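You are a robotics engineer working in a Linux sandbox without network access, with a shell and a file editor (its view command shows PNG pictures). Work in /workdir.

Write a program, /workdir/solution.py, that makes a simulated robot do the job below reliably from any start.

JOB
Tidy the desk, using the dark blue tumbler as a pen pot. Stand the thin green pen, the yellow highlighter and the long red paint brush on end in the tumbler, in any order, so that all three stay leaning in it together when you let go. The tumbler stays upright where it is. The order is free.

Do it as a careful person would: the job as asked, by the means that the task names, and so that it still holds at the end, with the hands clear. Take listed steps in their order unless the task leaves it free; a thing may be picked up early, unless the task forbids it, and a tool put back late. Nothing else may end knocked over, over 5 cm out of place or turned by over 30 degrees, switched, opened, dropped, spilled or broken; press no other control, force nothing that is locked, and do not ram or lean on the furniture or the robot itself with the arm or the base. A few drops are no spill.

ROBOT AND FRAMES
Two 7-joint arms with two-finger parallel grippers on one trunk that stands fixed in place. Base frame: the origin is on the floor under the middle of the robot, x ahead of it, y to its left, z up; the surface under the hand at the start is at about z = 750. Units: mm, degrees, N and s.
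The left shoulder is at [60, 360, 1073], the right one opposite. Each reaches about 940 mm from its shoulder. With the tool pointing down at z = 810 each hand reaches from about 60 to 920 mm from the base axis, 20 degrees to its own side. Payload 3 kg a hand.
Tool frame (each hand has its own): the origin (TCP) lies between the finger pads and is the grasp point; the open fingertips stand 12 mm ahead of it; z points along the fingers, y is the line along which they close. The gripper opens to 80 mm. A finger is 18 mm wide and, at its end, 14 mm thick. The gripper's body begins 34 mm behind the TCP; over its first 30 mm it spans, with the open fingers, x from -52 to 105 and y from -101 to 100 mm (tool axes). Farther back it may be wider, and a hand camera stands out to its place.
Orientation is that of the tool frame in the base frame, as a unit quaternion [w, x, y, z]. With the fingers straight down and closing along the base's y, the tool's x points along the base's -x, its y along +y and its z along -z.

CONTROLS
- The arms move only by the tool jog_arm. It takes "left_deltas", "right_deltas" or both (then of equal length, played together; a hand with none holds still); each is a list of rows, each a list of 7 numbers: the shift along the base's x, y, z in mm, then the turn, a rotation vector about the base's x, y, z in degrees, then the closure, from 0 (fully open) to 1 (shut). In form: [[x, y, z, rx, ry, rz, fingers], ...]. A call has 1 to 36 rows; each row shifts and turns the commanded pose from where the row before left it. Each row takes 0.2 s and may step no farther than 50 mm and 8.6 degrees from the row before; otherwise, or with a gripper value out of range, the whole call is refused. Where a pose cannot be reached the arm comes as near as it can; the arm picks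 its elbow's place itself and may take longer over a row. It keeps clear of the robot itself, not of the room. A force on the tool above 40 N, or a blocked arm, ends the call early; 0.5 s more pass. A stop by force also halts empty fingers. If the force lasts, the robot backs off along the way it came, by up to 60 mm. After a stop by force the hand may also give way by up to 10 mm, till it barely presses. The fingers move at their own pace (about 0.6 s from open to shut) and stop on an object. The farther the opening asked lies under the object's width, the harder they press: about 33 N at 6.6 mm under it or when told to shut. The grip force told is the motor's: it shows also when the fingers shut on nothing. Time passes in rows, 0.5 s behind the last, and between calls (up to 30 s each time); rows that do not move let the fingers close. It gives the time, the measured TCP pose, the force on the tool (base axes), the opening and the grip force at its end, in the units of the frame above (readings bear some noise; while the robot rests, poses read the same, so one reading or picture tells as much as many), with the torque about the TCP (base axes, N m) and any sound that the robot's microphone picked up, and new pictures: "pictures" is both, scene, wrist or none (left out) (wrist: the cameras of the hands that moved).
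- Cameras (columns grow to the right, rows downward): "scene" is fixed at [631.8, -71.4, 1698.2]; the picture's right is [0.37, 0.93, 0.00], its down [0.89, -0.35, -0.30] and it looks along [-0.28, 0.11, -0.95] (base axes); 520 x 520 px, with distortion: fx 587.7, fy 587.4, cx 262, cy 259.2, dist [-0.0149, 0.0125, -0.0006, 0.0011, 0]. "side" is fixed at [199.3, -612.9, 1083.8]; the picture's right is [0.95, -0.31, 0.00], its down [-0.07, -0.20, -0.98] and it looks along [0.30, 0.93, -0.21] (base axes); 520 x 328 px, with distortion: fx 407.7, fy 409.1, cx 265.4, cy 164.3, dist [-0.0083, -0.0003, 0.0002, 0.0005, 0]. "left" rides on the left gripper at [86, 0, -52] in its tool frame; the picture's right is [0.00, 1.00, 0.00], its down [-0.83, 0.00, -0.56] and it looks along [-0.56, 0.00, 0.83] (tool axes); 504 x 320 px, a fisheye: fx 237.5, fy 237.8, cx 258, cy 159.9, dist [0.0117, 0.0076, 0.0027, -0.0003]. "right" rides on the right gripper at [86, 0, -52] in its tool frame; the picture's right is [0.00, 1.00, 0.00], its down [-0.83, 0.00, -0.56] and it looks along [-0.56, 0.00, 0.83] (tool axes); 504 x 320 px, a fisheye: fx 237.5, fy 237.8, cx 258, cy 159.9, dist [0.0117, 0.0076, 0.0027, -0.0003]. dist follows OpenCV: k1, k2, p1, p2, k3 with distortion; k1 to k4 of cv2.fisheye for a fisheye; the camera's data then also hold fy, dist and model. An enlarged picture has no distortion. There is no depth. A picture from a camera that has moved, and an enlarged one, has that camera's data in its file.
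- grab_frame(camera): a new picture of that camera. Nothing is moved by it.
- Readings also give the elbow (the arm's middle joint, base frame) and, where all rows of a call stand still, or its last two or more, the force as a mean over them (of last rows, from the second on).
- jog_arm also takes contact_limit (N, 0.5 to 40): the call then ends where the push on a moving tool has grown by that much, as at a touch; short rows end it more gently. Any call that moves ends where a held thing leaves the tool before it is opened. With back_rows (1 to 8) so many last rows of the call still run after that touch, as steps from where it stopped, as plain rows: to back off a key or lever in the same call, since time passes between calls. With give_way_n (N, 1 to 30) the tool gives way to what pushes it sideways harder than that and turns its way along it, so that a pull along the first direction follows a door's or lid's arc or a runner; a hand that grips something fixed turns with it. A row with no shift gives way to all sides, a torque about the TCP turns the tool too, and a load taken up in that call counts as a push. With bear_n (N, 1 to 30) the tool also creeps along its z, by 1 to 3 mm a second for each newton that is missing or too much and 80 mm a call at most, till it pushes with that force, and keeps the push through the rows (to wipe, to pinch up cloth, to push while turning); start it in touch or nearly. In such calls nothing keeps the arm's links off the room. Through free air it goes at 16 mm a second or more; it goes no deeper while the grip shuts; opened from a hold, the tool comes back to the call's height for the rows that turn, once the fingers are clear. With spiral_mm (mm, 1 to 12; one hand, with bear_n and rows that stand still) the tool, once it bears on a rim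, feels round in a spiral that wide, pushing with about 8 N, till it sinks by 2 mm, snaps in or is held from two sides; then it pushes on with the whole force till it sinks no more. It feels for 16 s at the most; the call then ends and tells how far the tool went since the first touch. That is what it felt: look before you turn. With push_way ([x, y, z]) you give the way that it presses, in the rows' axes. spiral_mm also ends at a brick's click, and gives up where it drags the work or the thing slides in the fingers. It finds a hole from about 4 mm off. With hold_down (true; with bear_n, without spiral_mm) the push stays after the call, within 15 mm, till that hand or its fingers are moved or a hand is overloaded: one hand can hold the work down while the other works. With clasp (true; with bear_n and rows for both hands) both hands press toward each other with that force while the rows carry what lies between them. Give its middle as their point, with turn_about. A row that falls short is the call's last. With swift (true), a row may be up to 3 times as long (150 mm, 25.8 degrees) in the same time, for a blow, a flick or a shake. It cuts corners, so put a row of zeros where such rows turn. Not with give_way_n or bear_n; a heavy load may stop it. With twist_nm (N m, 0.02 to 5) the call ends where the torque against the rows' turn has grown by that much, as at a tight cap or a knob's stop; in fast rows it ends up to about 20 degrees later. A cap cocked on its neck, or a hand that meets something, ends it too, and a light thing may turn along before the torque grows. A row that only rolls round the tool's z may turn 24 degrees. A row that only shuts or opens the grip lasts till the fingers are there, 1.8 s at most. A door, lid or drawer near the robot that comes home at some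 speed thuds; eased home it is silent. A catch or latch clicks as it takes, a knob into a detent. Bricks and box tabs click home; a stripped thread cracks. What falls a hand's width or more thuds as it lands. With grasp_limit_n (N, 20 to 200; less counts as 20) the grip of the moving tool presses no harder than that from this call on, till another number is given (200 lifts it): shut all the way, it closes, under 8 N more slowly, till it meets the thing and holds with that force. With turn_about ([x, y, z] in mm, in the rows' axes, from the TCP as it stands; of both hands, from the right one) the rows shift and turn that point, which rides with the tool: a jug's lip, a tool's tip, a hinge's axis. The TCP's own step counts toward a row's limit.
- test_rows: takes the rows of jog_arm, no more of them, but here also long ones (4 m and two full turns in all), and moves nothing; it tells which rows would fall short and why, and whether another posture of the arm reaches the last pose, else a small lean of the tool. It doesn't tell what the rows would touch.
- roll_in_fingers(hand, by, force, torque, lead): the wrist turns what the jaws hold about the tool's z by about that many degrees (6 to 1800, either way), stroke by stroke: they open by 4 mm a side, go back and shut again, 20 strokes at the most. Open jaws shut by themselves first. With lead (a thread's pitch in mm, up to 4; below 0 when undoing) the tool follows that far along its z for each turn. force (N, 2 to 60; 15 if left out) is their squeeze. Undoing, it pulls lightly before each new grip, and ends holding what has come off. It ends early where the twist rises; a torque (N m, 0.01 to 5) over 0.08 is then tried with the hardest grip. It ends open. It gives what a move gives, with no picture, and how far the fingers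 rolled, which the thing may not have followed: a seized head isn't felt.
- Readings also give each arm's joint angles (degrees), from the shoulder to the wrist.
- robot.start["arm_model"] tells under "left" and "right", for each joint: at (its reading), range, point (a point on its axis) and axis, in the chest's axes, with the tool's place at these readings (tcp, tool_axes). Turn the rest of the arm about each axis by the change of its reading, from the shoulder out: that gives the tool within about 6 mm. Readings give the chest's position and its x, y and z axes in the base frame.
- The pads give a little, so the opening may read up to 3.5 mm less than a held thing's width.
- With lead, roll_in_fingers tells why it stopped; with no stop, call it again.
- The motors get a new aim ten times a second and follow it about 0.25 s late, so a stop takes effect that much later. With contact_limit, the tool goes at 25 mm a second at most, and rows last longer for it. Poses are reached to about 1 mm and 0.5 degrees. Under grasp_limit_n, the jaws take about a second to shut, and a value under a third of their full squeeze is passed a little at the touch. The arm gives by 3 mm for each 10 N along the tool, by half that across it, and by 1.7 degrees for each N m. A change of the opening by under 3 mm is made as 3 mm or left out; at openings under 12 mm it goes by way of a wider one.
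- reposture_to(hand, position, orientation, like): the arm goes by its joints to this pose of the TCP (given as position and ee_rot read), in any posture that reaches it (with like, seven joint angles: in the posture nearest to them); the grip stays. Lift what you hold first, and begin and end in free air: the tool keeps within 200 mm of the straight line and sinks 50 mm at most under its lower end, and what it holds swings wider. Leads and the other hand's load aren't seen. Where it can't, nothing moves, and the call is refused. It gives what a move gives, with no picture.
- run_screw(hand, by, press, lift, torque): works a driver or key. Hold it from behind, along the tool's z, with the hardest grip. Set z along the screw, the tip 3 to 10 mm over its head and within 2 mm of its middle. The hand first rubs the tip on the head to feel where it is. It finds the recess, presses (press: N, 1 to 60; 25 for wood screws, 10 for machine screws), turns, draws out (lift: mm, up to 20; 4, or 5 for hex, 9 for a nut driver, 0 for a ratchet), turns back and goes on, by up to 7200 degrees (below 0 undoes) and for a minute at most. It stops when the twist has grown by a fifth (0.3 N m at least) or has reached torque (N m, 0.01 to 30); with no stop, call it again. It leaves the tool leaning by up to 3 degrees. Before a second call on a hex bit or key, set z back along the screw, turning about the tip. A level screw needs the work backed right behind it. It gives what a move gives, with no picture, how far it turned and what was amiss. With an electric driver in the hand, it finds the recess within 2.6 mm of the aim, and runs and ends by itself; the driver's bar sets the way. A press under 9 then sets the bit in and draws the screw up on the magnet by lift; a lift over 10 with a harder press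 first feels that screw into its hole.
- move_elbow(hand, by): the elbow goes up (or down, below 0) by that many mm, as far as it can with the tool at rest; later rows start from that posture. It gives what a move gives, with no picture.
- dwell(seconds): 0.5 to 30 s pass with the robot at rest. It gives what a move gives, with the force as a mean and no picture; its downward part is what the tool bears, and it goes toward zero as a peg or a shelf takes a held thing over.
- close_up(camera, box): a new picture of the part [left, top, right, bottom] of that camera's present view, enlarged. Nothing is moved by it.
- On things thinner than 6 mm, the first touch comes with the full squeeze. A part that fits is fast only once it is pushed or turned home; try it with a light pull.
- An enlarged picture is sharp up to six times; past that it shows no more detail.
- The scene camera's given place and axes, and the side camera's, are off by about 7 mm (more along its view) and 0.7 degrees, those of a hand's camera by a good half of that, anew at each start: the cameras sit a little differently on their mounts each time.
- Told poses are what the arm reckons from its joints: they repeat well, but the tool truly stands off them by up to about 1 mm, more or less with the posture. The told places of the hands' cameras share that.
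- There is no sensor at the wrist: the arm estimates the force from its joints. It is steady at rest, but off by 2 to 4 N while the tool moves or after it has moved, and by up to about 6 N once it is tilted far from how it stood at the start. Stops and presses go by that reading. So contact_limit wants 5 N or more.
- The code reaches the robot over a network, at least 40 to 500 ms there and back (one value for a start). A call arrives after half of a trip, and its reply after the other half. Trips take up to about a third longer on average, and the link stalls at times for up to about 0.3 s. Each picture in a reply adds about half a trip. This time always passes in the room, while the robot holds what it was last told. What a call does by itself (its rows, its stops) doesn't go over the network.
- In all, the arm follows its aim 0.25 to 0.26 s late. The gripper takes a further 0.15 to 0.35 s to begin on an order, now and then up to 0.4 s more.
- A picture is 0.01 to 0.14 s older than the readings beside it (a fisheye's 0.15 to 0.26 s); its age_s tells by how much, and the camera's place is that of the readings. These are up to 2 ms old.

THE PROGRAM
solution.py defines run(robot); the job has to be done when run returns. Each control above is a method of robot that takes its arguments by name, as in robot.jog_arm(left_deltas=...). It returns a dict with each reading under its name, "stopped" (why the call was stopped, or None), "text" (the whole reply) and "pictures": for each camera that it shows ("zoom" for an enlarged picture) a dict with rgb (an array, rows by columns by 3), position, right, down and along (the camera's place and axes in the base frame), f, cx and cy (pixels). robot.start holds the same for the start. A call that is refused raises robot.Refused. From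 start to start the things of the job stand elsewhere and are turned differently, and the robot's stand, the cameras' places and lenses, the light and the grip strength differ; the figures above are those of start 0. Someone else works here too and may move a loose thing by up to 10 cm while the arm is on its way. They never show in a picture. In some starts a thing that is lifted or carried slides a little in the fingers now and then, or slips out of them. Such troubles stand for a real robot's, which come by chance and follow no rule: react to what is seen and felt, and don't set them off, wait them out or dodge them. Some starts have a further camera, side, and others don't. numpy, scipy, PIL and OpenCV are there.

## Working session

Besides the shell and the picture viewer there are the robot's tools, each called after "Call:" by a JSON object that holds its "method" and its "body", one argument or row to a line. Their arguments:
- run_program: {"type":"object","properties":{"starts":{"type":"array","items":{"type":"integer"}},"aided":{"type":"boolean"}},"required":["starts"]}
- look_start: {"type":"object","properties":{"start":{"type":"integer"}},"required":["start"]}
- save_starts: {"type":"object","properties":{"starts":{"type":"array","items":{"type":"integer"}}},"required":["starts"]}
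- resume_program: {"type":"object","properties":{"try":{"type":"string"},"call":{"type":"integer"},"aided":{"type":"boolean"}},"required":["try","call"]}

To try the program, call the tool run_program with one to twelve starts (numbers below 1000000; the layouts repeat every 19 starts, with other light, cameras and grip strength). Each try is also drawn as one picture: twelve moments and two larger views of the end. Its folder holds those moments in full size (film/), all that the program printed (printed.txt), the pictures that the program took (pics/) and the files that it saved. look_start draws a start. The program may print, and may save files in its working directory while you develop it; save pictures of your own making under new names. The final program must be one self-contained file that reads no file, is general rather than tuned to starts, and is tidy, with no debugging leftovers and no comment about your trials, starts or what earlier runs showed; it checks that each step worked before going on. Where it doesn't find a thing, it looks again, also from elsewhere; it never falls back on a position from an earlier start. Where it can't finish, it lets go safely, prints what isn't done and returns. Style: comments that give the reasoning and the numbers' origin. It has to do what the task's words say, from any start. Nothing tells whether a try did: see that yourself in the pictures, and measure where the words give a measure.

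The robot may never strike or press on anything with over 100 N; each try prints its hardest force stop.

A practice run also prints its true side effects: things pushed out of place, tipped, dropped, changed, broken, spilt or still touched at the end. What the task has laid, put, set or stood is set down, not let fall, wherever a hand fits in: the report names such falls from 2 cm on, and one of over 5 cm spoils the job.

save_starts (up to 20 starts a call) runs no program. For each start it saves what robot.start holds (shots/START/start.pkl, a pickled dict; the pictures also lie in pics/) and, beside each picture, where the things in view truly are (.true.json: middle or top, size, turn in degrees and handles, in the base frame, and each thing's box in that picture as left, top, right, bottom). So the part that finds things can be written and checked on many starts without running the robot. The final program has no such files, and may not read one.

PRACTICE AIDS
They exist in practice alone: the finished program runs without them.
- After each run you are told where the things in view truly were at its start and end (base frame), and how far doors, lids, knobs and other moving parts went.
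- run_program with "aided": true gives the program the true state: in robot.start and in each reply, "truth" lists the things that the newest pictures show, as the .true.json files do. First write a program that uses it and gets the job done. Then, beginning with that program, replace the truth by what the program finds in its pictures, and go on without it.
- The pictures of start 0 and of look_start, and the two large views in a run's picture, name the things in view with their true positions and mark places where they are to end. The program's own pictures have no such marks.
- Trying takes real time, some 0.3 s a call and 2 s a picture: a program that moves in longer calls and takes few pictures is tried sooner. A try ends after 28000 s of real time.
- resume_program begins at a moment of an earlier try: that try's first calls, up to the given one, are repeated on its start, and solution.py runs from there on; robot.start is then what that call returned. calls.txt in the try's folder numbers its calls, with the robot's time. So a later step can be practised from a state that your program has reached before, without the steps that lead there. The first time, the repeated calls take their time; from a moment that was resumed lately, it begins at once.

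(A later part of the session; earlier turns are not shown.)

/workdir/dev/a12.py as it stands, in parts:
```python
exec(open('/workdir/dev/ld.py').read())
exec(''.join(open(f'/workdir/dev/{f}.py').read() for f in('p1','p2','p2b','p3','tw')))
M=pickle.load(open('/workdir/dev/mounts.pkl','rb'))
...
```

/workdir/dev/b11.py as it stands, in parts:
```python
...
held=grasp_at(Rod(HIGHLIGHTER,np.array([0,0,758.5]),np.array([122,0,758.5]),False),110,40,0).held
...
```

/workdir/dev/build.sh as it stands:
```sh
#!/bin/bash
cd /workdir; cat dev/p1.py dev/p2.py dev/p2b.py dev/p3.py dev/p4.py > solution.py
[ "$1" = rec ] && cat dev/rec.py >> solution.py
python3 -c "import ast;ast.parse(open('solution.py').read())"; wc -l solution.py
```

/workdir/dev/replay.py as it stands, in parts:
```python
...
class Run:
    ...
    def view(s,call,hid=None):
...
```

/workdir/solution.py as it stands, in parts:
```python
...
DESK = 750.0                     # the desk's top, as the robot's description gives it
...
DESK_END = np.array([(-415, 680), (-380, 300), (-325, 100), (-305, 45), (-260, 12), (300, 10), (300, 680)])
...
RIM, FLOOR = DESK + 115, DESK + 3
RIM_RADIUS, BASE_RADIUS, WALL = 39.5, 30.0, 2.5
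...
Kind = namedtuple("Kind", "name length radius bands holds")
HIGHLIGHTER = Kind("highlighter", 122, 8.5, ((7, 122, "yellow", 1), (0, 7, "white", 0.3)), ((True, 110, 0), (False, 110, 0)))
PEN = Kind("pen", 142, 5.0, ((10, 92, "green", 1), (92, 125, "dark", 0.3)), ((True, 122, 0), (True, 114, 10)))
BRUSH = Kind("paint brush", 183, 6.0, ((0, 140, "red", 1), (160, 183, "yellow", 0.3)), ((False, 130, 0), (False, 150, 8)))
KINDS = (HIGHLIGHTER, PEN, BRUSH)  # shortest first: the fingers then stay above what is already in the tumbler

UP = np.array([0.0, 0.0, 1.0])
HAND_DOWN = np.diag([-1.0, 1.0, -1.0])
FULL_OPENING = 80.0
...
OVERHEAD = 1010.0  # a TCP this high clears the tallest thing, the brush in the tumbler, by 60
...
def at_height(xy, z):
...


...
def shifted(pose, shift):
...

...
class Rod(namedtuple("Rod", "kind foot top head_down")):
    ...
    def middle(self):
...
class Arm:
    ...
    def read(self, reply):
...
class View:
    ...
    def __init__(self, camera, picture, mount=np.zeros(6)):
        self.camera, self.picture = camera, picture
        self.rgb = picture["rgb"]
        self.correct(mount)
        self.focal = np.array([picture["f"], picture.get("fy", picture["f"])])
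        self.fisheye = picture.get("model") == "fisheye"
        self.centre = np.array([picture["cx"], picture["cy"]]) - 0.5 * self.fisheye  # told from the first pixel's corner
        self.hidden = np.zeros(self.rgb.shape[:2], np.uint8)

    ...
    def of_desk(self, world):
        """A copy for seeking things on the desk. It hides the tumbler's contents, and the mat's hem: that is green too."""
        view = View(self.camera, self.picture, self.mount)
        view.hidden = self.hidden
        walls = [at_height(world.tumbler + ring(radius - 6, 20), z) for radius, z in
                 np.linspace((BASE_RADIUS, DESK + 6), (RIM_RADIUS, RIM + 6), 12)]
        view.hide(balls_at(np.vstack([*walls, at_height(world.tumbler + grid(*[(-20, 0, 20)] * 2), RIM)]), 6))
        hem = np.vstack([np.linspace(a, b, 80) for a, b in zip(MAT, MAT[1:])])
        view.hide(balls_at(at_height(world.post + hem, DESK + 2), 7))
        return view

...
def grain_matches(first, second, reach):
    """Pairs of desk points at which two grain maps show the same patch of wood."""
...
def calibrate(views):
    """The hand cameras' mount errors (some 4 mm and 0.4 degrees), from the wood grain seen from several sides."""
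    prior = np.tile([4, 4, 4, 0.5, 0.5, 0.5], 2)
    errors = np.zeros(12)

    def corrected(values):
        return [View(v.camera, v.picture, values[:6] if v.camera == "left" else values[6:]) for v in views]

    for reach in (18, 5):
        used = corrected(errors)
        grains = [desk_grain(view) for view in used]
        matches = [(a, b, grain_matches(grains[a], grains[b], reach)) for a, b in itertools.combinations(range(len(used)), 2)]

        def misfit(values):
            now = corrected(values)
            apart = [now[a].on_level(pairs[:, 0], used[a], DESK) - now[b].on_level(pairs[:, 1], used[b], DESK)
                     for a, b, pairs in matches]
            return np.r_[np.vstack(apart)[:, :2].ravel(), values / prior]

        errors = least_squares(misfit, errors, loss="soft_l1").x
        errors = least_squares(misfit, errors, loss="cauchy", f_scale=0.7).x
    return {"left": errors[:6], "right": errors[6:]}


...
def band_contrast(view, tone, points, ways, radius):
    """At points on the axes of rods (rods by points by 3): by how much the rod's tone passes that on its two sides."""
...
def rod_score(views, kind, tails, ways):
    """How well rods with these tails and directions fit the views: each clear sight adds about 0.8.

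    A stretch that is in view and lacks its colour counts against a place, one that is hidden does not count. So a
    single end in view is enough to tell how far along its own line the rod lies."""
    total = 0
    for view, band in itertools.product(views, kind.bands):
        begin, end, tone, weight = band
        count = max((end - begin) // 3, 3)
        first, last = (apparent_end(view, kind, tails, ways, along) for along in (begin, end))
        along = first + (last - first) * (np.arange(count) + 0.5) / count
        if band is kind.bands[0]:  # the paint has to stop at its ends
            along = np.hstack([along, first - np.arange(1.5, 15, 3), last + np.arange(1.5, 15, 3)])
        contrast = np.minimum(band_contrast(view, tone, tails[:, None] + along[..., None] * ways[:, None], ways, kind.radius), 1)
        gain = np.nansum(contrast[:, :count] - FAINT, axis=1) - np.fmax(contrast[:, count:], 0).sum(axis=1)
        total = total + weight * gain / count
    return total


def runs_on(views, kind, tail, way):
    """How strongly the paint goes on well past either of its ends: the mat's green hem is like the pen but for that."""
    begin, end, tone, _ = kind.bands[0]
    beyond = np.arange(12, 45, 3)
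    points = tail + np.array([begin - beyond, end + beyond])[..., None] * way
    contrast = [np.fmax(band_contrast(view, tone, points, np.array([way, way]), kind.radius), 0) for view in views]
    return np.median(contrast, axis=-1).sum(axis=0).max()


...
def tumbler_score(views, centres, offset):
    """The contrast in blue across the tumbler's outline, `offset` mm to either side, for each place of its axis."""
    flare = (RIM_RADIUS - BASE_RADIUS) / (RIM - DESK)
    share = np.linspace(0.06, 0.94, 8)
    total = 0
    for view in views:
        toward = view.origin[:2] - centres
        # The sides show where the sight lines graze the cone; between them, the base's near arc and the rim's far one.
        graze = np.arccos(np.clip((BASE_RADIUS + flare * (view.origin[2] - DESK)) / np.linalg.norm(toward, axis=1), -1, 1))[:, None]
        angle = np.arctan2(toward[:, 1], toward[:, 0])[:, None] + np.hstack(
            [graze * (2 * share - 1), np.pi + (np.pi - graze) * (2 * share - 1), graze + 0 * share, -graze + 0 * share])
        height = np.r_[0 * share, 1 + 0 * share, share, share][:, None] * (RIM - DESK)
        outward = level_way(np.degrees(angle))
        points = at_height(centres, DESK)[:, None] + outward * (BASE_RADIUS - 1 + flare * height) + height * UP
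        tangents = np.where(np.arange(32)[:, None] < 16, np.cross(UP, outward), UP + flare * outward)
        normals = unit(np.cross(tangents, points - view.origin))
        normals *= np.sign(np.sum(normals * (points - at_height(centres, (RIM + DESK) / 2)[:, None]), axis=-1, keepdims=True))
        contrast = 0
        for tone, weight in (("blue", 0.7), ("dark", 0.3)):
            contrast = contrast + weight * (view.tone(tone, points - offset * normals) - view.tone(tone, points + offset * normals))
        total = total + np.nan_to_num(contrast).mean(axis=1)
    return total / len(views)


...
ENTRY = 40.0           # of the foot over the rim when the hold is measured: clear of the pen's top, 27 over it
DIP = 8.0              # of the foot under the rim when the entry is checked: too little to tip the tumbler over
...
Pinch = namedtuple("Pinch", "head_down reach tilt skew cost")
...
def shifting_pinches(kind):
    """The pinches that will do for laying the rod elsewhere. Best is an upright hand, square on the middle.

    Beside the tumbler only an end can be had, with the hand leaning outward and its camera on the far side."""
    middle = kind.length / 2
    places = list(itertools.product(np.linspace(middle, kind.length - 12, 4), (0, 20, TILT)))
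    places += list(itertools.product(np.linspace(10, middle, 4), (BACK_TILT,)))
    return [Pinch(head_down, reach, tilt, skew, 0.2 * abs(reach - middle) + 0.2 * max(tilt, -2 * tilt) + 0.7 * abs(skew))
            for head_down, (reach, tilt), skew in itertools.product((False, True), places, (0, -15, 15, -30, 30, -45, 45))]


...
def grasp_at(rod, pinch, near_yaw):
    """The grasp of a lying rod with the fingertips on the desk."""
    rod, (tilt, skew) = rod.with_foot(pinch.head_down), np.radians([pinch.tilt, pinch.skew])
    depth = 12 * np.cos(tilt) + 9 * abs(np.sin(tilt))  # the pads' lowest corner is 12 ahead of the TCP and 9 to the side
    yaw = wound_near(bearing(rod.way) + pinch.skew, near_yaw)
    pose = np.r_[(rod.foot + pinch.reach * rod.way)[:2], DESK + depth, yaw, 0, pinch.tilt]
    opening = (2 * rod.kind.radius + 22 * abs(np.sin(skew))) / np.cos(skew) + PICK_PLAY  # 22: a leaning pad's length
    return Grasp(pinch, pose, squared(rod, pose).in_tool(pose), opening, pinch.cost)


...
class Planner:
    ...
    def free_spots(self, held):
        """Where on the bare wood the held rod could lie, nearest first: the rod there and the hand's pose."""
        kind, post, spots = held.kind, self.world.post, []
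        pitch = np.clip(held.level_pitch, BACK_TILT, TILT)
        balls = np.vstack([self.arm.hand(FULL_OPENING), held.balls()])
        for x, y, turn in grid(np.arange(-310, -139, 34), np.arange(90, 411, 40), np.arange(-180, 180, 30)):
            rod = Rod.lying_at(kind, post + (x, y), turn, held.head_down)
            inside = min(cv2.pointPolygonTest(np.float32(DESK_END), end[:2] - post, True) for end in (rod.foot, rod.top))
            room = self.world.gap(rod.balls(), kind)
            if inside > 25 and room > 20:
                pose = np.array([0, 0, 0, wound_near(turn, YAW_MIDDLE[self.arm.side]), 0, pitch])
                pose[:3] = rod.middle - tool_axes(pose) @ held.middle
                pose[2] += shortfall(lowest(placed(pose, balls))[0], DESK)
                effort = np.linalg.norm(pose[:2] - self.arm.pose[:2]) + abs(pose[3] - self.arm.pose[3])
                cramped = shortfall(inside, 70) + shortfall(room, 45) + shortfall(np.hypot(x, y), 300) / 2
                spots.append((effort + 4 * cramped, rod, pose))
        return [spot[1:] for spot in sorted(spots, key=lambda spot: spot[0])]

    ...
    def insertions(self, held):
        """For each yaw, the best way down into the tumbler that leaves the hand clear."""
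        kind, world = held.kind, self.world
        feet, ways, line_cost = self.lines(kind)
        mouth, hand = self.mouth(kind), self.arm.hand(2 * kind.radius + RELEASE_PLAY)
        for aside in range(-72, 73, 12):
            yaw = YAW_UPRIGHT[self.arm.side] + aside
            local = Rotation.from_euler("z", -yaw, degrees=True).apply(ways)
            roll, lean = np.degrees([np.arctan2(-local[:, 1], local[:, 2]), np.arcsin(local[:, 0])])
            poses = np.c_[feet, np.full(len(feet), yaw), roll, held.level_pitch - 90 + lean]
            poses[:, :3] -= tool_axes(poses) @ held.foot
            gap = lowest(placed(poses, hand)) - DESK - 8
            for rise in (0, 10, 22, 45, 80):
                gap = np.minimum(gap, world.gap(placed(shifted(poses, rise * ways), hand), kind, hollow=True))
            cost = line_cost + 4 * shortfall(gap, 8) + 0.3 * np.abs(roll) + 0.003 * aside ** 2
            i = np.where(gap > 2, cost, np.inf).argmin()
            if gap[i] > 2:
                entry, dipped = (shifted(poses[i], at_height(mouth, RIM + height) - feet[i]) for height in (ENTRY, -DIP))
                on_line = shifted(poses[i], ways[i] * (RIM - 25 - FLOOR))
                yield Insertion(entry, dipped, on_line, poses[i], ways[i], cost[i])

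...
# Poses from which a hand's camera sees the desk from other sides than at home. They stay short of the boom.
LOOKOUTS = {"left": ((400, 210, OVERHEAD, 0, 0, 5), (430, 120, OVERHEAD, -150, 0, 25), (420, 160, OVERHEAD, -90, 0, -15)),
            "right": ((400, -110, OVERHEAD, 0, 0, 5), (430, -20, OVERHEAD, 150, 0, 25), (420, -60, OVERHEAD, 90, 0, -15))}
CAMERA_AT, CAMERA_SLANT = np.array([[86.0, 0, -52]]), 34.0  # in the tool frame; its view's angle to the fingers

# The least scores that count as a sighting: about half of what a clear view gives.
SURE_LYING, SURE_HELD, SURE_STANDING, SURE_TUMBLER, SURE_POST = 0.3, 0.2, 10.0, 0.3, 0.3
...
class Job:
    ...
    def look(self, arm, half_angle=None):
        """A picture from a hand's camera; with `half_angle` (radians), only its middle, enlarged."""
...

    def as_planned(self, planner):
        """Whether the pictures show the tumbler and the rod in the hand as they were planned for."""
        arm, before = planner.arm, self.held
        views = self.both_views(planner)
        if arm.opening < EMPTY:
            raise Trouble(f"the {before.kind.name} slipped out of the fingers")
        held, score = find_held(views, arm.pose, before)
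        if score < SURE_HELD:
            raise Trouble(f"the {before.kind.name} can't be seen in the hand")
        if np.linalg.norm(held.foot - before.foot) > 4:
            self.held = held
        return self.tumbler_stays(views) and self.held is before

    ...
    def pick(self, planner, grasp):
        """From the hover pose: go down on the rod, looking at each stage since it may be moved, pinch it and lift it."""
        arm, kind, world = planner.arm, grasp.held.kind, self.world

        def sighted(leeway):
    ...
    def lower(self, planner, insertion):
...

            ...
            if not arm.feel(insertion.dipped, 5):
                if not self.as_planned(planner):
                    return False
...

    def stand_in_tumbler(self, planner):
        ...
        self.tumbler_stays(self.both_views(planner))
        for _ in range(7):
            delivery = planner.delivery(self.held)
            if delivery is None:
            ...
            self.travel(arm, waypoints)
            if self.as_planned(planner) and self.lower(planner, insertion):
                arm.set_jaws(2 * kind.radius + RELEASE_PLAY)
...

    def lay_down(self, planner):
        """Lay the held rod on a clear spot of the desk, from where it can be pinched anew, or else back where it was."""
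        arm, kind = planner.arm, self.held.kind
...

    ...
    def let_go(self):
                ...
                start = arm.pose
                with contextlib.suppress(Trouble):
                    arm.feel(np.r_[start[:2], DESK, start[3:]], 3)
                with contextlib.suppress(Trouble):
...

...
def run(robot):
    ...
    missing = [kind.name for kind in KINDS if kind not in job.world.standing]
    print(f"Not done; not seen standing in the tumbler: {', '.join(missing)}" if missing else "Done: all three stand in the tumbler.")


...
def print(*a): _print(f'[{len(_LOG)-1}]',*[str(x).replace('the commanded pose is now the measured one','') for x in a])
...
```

```bash
cd /workdir; python3 - <<'E'
def sub(f,a,b):
    p=f'dev/{f}.py'; s=open(p).read(); assert s.count(a)==1,(f,a,s.count(a)); open(p,'w').write(s.replace(a,b))
sub('p1','''HIGHLIGHTER = Kind("highlighter", 122, 8.5, ((7, 122, "yellow", 1), (0, 7, "white", 0.3)), ((True, 110, 0), (False, 110, 0)))
PEN = Kind("pen", 142, 5.0, ((10, 92, "green", 1), (92, 125, "dark", 0.3)), ((True, 122, 0), (True, 114, 10)))
BRUSH = Kind("paint brush", 183, 6.0, ((0, 140, "red", 1), (160, 183, "yellow", 0.3)), ((False, 130, 0), (False, 150, 8)))
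''','''HIGHLIGHTER = Kind("highlighter", 122, 8.5,
                   bands=((7, 122, "yellow", 1), (0, 7, "white", 0.3)), holds=((True, 110, 0), (False, 110, 0)))
PEN = Kind("pen", 142, 5.0,
           bands=((10, 92, "green", 1), (92, 125, "dark", 0.3)), holds=((True, 122, 0), (True, 114, 10)))
BRUSH = Kind("paint brush", 183, 6.0,
             bands=((0, 140, "red", 1), (160, 183, "yellow", 0.3)), holds=((False, 130, 0), (False, 150, 8)))
''')
sub('p2','''        self.centre = np.array([picture["cx"], picture["cy"]]) - 0.5 * self.fisheye  # told from the first pixel's corner
''','''        # A fisheye's centre is told from the first pixel's corner, not from its middle.
        self.centre = np.array([picture["cx"], picture["cy"]]) - 0.5 * self.fisheye
''')
sub('p2','''"""A copy for seeking things on the desk. It hides the tumbler's contents, and the mat's hem: that is green too."""''',
 '''"""A copy for seeking things on the desk: it hides the tumbler with its contents, and the mat's green hem."""''')
sub('p2','''        matches = [(a, b, grain_matches(grains[a], grains[b], reach)) for a, b in itertools.combinations(range(len(used)), 2)]
''','''        matches = [(a, b, grain_matches(grains[a], grains[b], reach))
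                   for a, b in itertools.combinations(range(len(used)), 2)]
''')
sub('p2b','''        contrast = np.minimum(band_contrast(view, tone, tails[:, None] + along[..., None] * ways[:, None], ways, kind.radius), 1)
''','''        points = tails[:, None] + along[..., None] * ways[:, None]
        contrast = np.minimum(band_contrast(view, tone, points, ways, kind.radius), 1)
''')
sub('p2b','''        graze = np.arccos(np.clip((BASE_RADIUS + flare * (view.origin[2] - DESK)) / np.linalg.norm(toward, axis=1), -1, 1))[:, None]
''','''        radius_at_eye = BASE_RADIUS + flare * (view.origin[2] - DESK)
        graze = np.arccos(np.clip(radius_at_eye / np.linalg.norm(toward, axis=1), -1, 1))[:, None]
''')
sub('p2b','''        normals *= np.sign(np.sum(normals * (points - at_height(centres, (RIM + DESK) / 2)[:, None]), axis=-1, keepdims=True))
        contrast = 0
        for tone, weight in (("blue", 0.7), ("dark", 0.3)):
            contrast = contrast + weight * (view.tone(tone, points - offset * normals) - view.tone(tone, points + offset * normals))
''','''        from_middle = points - at_height(centres, (RIM + DESK) / 2)[:, None]
        normals *= np.sign(np.sum(normals * from_middle, axis=-1, keepdims=True))
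        inner, outer = points - offset * normals, points + offset * normals
        contrast = sum(weight * (view.tone(tone, inner) - view.tone(tone, outer))
                       for tone, weight in (("blue", 0.7), ("dark", 0.3)))
''')
sub('p2b','''"""How strongly the paint goes on well past either of its ends: the mat's green hem is like the pen but for that."""''',
 '''"""How strongly the rod's colour goes on well past either end of its paint, as that of a hem or a cable would."""''')
sub('p3','''    return [Pinch(head_down, reach, tilt, skew, 0.2 * abs(reach - middle) + 0.2 * max(tilt, -2 * tilt) + 0.7 * abs(skew))
            for head_down, (reach, tilt), skew in itertools.product((False, True), places, (0, -15, 15, -30, 30, -45, 45))]
''','''    skews = (0, -15, 15, -30, 30, -45, 45)
    return [Pinch(head_down, reach, tilt, skew, 0.2 * (abs(reach - middle) + max(tilt, -2 * tilt)) + 0.7 * abs(skew))
            for head_down, (reach, tilt), skew in itertools.product((False, True), places, skews)]
''')
sub('p3',"# the pads' lowest corner is 12 ahead of the TCP and 9 to the side","# a pad's lowest corner: 12 ahead of the TCP, 9 to the side")
sub('p3','''            inside = min(cv2.pointPolygonTest(np.float32(DESK_END), end[:2] - post, True) for end in (rod.foot, rod.top))
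''','''            inside = min(cv2.pointPolygonTest(outline, end[:2] - post, True) for end in (rod.foot, rod.top))
''')
sub('p3','''        kind, post, spots = held.kind, self.world.post, []
''','''        kind, post, outline, spots = held.kind, self.world.post, np.float32(DESK_END), []
''')
sub('p3','''                entry, dipped = (shifted(poses[i], at_height(mouth, RIM + height) - feet[i]) for height in (ENTRY, -DIP))
''','''                entry, dipped = (shifted(poses[i], at_height(mouth, z) - feet[i]) for z in (RIM + ENTRY, RIM - DIP))
''')
sub('p4','''LOOKOUTS = {"left": ((400, 210, OVERHEAD, 0, 0, 5), (430, 120, OVERHEAD, -150, 0, 25), (420, 160, OVERHEAD, -90, 0, -15)),
            "right": ((400, -110, OVERHEAD, 0, 0, 5), (430, -20, OVERHEAD, 150, 0, 25), (420, -60, OVERHEAD, 90, 0, -15))}
''','''LOOKOUTS = {
    "left": ((400, 210, OVERHEAD, 0, 0, 5), (430, 120, OVERHEAD, -150, 0, 25), (420, 160, OVERHEAD, -90, 0, -15)),
    "right": ((400, -110, OVERHEAD, 0, 0, 5), (430, -20, OVERHEAD, 150, 0, 25), (420, -60, OVERHEAD, 90, 0, -15)),
}
''')
sub('p4','''"""From the hover pose: go down on the rod, looking at each stage since it may be moved, pinch it and lift it."""''',
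 '''"""From the hover pose, go down on the rod, pinch it and lift it. It may be moved, so each stage has a look."""''')
sub('p4','''"""Lay the held rod on a clear spot of the desk, from where it can be pinched anew, or else back where it was."""''',
 '''"""Lay the held rod on a clear spot of the desk, where it can be pinched anew, or else back where it was."""''')
sub('p4','''    print(f"Not done; not seen standing in the tumbler: {', '.join(missing)}" if missing else "Done: all three stand in the tumbler.")
''','''    if missing:
        print(f"Not done; not seen standing in the tumbler: {', '.join(missing)}")
    else:
        print("Done: all three stand in the tumbler.")
''')
# leeway
sub('p4','''    def as_planned(self, planner):
        """Whether the pictures show the tumbler and the rod in the hand as they were planned for."""''',
'''    def as_planned(self, planner, leeway):
        """Whether the pictures show the tumbler, and the held rod's foot within `leeway`, as they were planned for."""''')
sub('p4','if np.linalg.norm(held.foot - before.foot) > 4:','if np.linalg.norm(held.foot - before.foot) > leeway:')
sub('p4','if not self.as_planned(planner):','if not self.as_planned(planner, 8):  # the rim hides the foot from some sides, which blurs the measure')
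sub('p4','''        for _ in range(7):
            delivery''','''        for leeway in (4, 5, 6, 7, 7, 7, 7):  # the measure scatters by up to 4; the lines down leave 7 of room
            delivery''')
sub('p4','if self.as_planned(planner) and self.lower','if self.as_planned(planner, leeway) and self.lower')
sub('p4','''                with contextlib.suppress(Trouble):
                    arm.feel''','''                with contextlib.suppress(Trouble, self.robot.Refused):
                    arm.feel''')
sub('p4','''                with contextlib.suppress(Trouble):
                    arm.set_jaws''','''                with contextlib.suppress(Trouble, self.robot.Refused):
                    arm.set_jaws''')
E
dev/build.sh; awk 'length>120{print NR": "$0}' solution.py; export OMP_NUM_THREADS=1; sed -n 1,200p dev/mock.py | cut -c1-170 | head -120
```

```text
1488 solution.py
# offline dry run: a kinematic mock of the robot, the finders replaced by noisy truth
import sys,time,pickle,json,glob,traceback
for _f in ('p1','p2','p2b','p3','p4'): exec(compile(open(f'/workdir/dev/{_f}.py').read(),_f,'exec'))
np.set_printoptions(precision=0,suppress=True,linewidth=200)
LAY=pickle.load(open('/workdir/dev/layouts.pkl','rb'))
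def truth_rod(kind,t):
    return Rod.lying_at(kind,t['centre'][:2],t['yaw'],False)
class Body(Arm):
    def step(s,pos,R,extra=None):
        def ln(J,e): return J.T@np.linalg.solve(J@J.T+1e-5*np.eye(6),e)
        q=s.joints
        for _ in range(8):
            pts,ax,tcp,tool=s.chain(q); e=np.r_[(pos-tcp)/1000,cv2.Rodrigues(R@tool.T)[0][:,0]]
            if np.abs(e).max()<2e-4: break
            J=np.c_[np.cross(ax,tcp-pts)/1000,ax].T; st=ln(J,e); st*=min(1,0.15/np.abs(st).max())
            al=np.clip(st,*(s.limits.T-q)); fr=al==st
            if not fr.all(): st=al*~fr+ln(J*fr,e-J@(al*~fr))
            q=np.clip(q+st,*s.limits.T)
        s.joints=q; _,_,s.pos,s.R=s.chain(q)
        ok=np.linalg.norm(s.pos-pos)<3 and np.linalg.norm(cv2.Rodrigues(R@s.R.T)[0])<0.03
        if ok: s.pos,s.R=pos,R
        return ok
    def elbow(s):
        for _ in range(200):
            pts,ax,tcp,tool=s.chain(s.joints); J=np.c_[np.cross(ax,tcp-pts)/1000,ax].T; n=np.linalg.svd(J)[2][-1]
            z=[s.chain(s.joints+d*0.02*n)[0][3,2] for d in(-1,0,1)]; k=int(np.argmax(z))
            q=s.joints+(k-1)*0.02*n
            if k==1 or (q<s.limits[:,0]).any() or (q>s.limits[:,1]).any(): break
            s.joints=q; s.step(s.pos,s.R)
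    def put(s,b): return np.c_[s.pos+b[:,:3]@s.R.T,b[:,3]]
class Mock:
    class Refused(Exception): pass
    def __init__(s,layout,seed,scatter):
        s.rng=np.random.default_rng(seed); s.start=pickle.load(open(f'/workdir/shots/{layout}/start.pkl','rb')); T=LAY[layout]
        s.w=w=World(); w.post=np.array(T['boom swivel' if 'boom swivel' in T else 'lower boom arm']['pivot'][:2]); w.fixtures=fixtures_round(w.post)
        w.tumbler=np.array(T['travel tumbler']['centre'][:2]); w.lying={k:truth_rod(k,T[k.name]) for k in KINDS}
        a,b,c,d=at_height(w.post+np.array([(71,349),(15,390),(-45,309),(12,268)]),DESK+7)
        w.clutter=[(a+u*(d-a),b+u*(c-b),8) for u in np.linspace(0,1,8)]
        s.b={h:Body(s,h) for h in('left','right')}
        for b in s.b.values(): b.pos,b.R=b.pose[:3].copy(),tool_axes(b.pose); b.held=None; b.step(b.pos,b.R)
        s.notes=[]; s.calls=0; s.scatter=scatter; s.moves=1 if scatter else 0; s.slip=None; s.slips=2 if scatter else 0
        for _ in range(scatter-1): s.disturb(KINDS[s.rng.integers(3)] if s.rng.random()<.7 else None)
    def on_desk(s,pts):
        o=np.float32([(-415,680),(-380,300),(-325,100),(-305,45),(-260,12),(300,10),(300,680)])
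        return min(cv2.pointPolygonTest(o,tuple(map(float,p[:2]-s.w.post)),True) for p in pts)
    def disturb(s,kind,rod=None,far=100):
        w=s.w
        for _ in range(200):
            a=s.rng.uniform(0,360); sh=level_way(a)*s.rng.uniform(.3,1)*far
            if kind is None:
                t=w.tumbler; w.tumbler=None; st,w.standing=w.standing,{}; c=t+sh[:2]
                ok=w.gap(balls_at([at_height(c,DESK+10),at_height(c,RIM-30)],40))>10 and s.on_desk([c])>45; w.standing=st
                w.tumbler=c if ok else t
                if ok: w.standing={k:r.moved(sh) for k,r in st.items()}; return s.note(f'tumbler moved to {c-w.post}',False)
            else:
                r=rod or w.lying[kind]; r=Rod.lying_at(kind,r.middle[:2]+sh[:2],bearing(r.way)+s.rng.normal(0,20),r.head_down)
                if w.gap(r.balls(),kind)>(1 if rod else 8) and s.on_desk([r.foot,r.top])>5: w.lying[kind]=r; return s.note(f'{kind.name} now at {r.middle[:2]-w.post} {bea
        if rod: w.lying[kind]=Rod.lying_at(kind,w.post+(-230,250),0,False)
    def note(s,t,bad=True):
        t=('!! ' if bad else '   ')+t
        if not s.notes or s.notes[-1][:22]!=t[:22]: s.notes.append(t); print(t)
    def reply(s,stopped=None):
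        s.calls+=1; r={'stopped':stopped,'pictures':{'left':0,'right':0,'zoom':0}}
        for h,b in s.b.items():
            x,y,z,w=Rotation.from_matrix(b.R).as_quat()
            r.update({f'{h}_position':b.pos.tolist(),f'{h}_ee_rot':[w,x,y,z],f'{h}_joint angles':np.degrees(b.joints).tolist(),f'{h}_opening':b.opening})
        return r
    def dwell(s,**k): return s.reply()
    grab_frame=close_up=dwell
    def move_elbow(s,hand,by): s.b[hand].elbow(); return s.reply()
    def test_rows(s,left_deltas=None,right_deltas=None):
        b=copy.copy(s.b['left' if left_deltas else 'right']); rows=np.array(left_deltas or right_deltas); s.tests=getattr(s,'tests',0)+1
        if len(rows)>36 or np.linalg.norm(rows[:,:3],axis=1).sum()>4000 or np.linalg.norm(rows[:,3:6],axis=1).sum()>720: print('   test refused'); raise s.Refused()
        for row in rows:
            for _ in range(3):
                ok=b.step(b.pos+row[:3]/3,Rotation.from_rotvec(row[3:6]/3,degrees=True).as_matrix()@b.R); q=np.degrees(b.joints)
                if not ok or (abs(q[1])>78 and q[3]>163 and abs(q[2])>75): print('   test short',q); return {'text':'would fall short'}
        return {'text':'every row is in reach'}
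    def world_rod(s,b): return b.held._replace(foot=b.pos+b.R@b.held.foot,top=b.pos+b.R@b.held.top)
    def jaws(s,b,c):
        o=80*(1-c); w=s.w
        if c==1 and not b.held:
            b.opening=0.
            for k,r in list(w.lying.items()):
                if segment_distance(b.pos*(1,1,0),r.foot*(1,1,0),r.top*(1,1,0))<9 and b.pos[2]<DESK+22:
                    yaw=bearing(-b.R[:,0]); 
                    if r.way@level_way(yaw)<0: r=r.with_foot(not r.head_down)
                    r=squared(r,np.r_[b.pos,yaw]); f,t=(np.array([r.foot,r.top])-b.pos)@b.R
                    b.held=r._replace(foot=f,top=t); del w.lying[k]; b.opening=2*k.radius-1
                    s.slip=s.rng.integers(3,14) if s.slips and s.rng.random()<.3 else None
                    s.pivot=s.rng.normal(0,6) if s.scatter and s.rng.random()<.3 else 0
                    break
        elif c<1:
            b.opening=o
            if b.held:
                r=s.world_rod(b); b.held=None; k=r.kind; low=min(r.foot[2],r.top[2])
                if np.linalg.norm(r.foot[:2]-w.tumbler)<30 and r.way[2]>.8:
                    if low>FLOOR+20: s.note(f'{k.name} fell {low-FLOOR:.0f} into the tumbler')
                    lean=unit(r.way[:2]+1e-6); c=r.foot[:2]+np.linspace(0,70,141)[:,None]*lean; c=c[np.linalg.norm(c-w.tumbler,axis=1)<37-k.radius][-1]
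                    f=at_height(r.foot[:2],FLOOR); w.standing[k]=r._replace(foot=f,top=f+k.length*unit(at_height(c,RIM)-f))
                else:
                    if low>DESK+25: s.note(f'{k.name} fell {low-DESK:.0f}')
                    w.lying[k]=Rod.lying_at(k,r.middle[:2]+s.rng.normal(0,3,2),bearing(r.way)+s.rng.normal(0,3),r.head_down)
    def jog_arm(s,left_deltas=None,right_deltas=None,contact_limit=None):
        side='left' if left_deltas else 'right'; b=s.b[side]; o=s.b['right' if left_deltas else 'left']; w=s.w; rows=np.array(left_deltas or right_deltas)
        assert len(rows)<=36 and np.linalg.norm(rows[:,:3],axis=1).max()<=50 and np.linalg.norm(rows[:,3:6],axis=1).max()<=8.6,'refused'
        for row in rows:
            if row[6]!=b.closure: b.closure=row[6]; s.jaws(b,row[6])
            p0,R0,q0=b.pos,b.R,b.joints
            if not b.step(p0+row[:3],Rotation.from_rotvec(row[3:6],degrees=True).as_matrix()@R0): s.note(f'{side} fell short q={np.degrees(b.joints)}'); return s.reply()
            hand=b.put(b.hand(b.opening)); rod=b.held and s.world_rod(b); kind=rod and rod.kind
            deep=DESK-min(lowest(hand[:24]),lowest(hand[:]) ,99999 if not rod else min(lowest(rod.balls()),rod.foot[2]-3 if rod.way[2]>.8 else 9999))
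            if deep>1.0 and row[2]<0:
                if not contact_limit: s.note(f'{side} hit the desk')
                b.step(b.pos+UP*(deep-1),b.R); return s.reply('touch')
            g=w.gap(hand,None,True)
            if g<-1.5 and not(w.standing and np.linalg.norm(b.pos[:2]-w.tumbler)<75 and b.pos[2]<960 and b.opening>2 and not rod): s.note(f'{side} hand hits by {-g:.0f} a
            if rod:
                st,w.standing=w.standing,{}; g=w.gap(rod.balls(),None,True); w.standing=st
                if g<-3: s.note(f'held rod hits by {-g:.0f} at {rod.foot-at_height(w.tumbler,0)}')
```

```bash
cd /workdir; export OMP_NUM_THREADS=1; (timeout 500 python3 dev/mock.py 0 0:6 > /tmp/m0.txt 2>&1 &) ; timeout 500 python3 dev/mock.py 2 300:306 > /tmp/m1.txt 2>&1; sleep 5; grep -v '^   ' /tmp/m0.txt | cut -c1-140| tail -15; grep -v '^   ' /tmp/m1.txt | cut -c1-140 | tail -30; grep -c _LOG solution.py
```

```text
RESULT 3 OK errands 4 shifts 1 bad 0 calls 219 tests 64 cpu 26
===== 4 layout 4
  > SHIFT highlighter left [ 537.  -72.  762. -216.    0.    0.] [ 0. 61.  0.  0.] cost 0 2 4.4s
  > stand highlighter right [403. -69. 765. 150.   0.  40.] [  0. 110.  40.   0.] cost 1 1 6.1s
  > stand pen left [375.  30. 764.  59.   0.  20.] [  1. 114.  20.   0.] cost 29 1 1.0s
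  > stand paint brush left [412. 130. 764.   0.   0.  20.] [  0. 130.  20.   0.] cost 10 1 0.9s
Done: all three stand in the tumbler.
RESULT 4 OK errands 4 shifts 1 bad 0 calls 219 tests 41 cpu 21
===== 5 layout 5
  > stand highlighter left [ 538.  -45.  765. -157.    0.   40.] [  0. 110.  40.   0.] cost 0 1 4.5s
  > stand pen right [335. 181. 765. 186.   0.  40.] [  1. 122.  40.   0.] cost 0 1 2.1s
  > SHIFT paint brush left [440.  74. 762.  -4.   0.   0.] [ 0. 92.  0.  0.] cost 0 3 2.9s
  > stand paint brush left [470.  18. 765. -29.   0.  40.] [  0. 130.  40.   0.] cost 0 1 4.2s
Done: all three stand in the tumbler.
RESULT 5 OK errands 4 shifts 1 bad 0 calls 219 tests 42 cpu 19
Fetching the highlighter: the highlighter is not where it was seen
  > stand highlighter left [ 360.  -11.  765. -116.    0.   40.] [  0. 110.  40.   0.] cost 18 1 1.9s
  > SHIFT pen left [ 513.  -94.  762. -218.    0.    0.] [ 0. 71.  0.  0.] cost 0 2 10.4s
  > stand pen left [446. 225. 765.  31.   0.  40.] [  1. 122.  40.   0.] cost 0 1 1.9s
Fetching the pen: the held thing left the tool
  > stand pen left [457. 243. 765.  37.   0.  40.] [  1. 122.  40.   0.] cost 0 2 2.9s
  > stand paint brush right [ 353. -106.  765.  -72.    0.   40.] [  0. 130.  40.   0.] cost 0 1 3.5s
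Done: all three stand in the tumbler.
RESULT 303 OK errands 6 shifts 1 bad 0 calls 281 tests 92 cpu 40
===== 304 layout 0
  > stand highlighter left [504. 130. 765.  -7.   0.  30.] [  0. 110.  30.   0.] cost 5 1 2.3s
Fetching the highlighter: the highlighter is not where it was seen
  > stand highlighter right [398.  87. 765. 175.   0.  40.] [  1. 110.  40.   0.] cost 0 1 1.7s
  > stand pen right [393.  21. 765. 107.   0.  40.] [  1. 122.  40.   0.] cost 0 1 3.5s
Fetching the pen: the held thing left the tool
  > SHIFT pen left [545. -37. 762.  53.   0.   0.] [ 1. 71.  0.  0.] cost 0 1 6.2s
Fetching the pen: the held thing left the tool
  > SHIFT pen left [544.  -8. 762.  58.   0.   0.] [ 1. 71.  0.  0.] cost 0 1 5.3s
  > stand pen left [528. 126. 765.  53.   0.  40.] [  1. 122.  40.   0.] cost 17 2 1.2s
  > stand paint brush left [532. 196. 765.  14.   0.  40.] [  0. 150.  40.   0.] cost 8 1 7.0s
Done: all three stand in the tumbler.
RESULT 304 OK errands 7 shifts 2 bad 0 calls 311 tests 76 cpu 40
===== 305 layout 1
  > stand highlighter right [332.  70. 765. 111.   0.  40.] [  1. 110.  40.   0.] cost 0 1 6.4s
Fetching the highlighter: the highlighter is not where it was seen
  > stand highlighter right [406. 103. 765. 111.   0.  40.] [  1. 110.  40.   0.] cost 0 1 1.6s
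  > stand pen right [433. -30. 765. 121.   0.  40.] [  1. 122.  40.   0.] cost 1 1 5.0s
  > stand paint brush right [330. 205. 765. 172.   0.  40.] [  0. 130.  40.   0.] cost 0 1 3.6s
Done: all three stand in the tumbler.
RESULT 305 OK errands 4 shifts 0 bad 0 calls 203 tests 66 cpu 21
0
```

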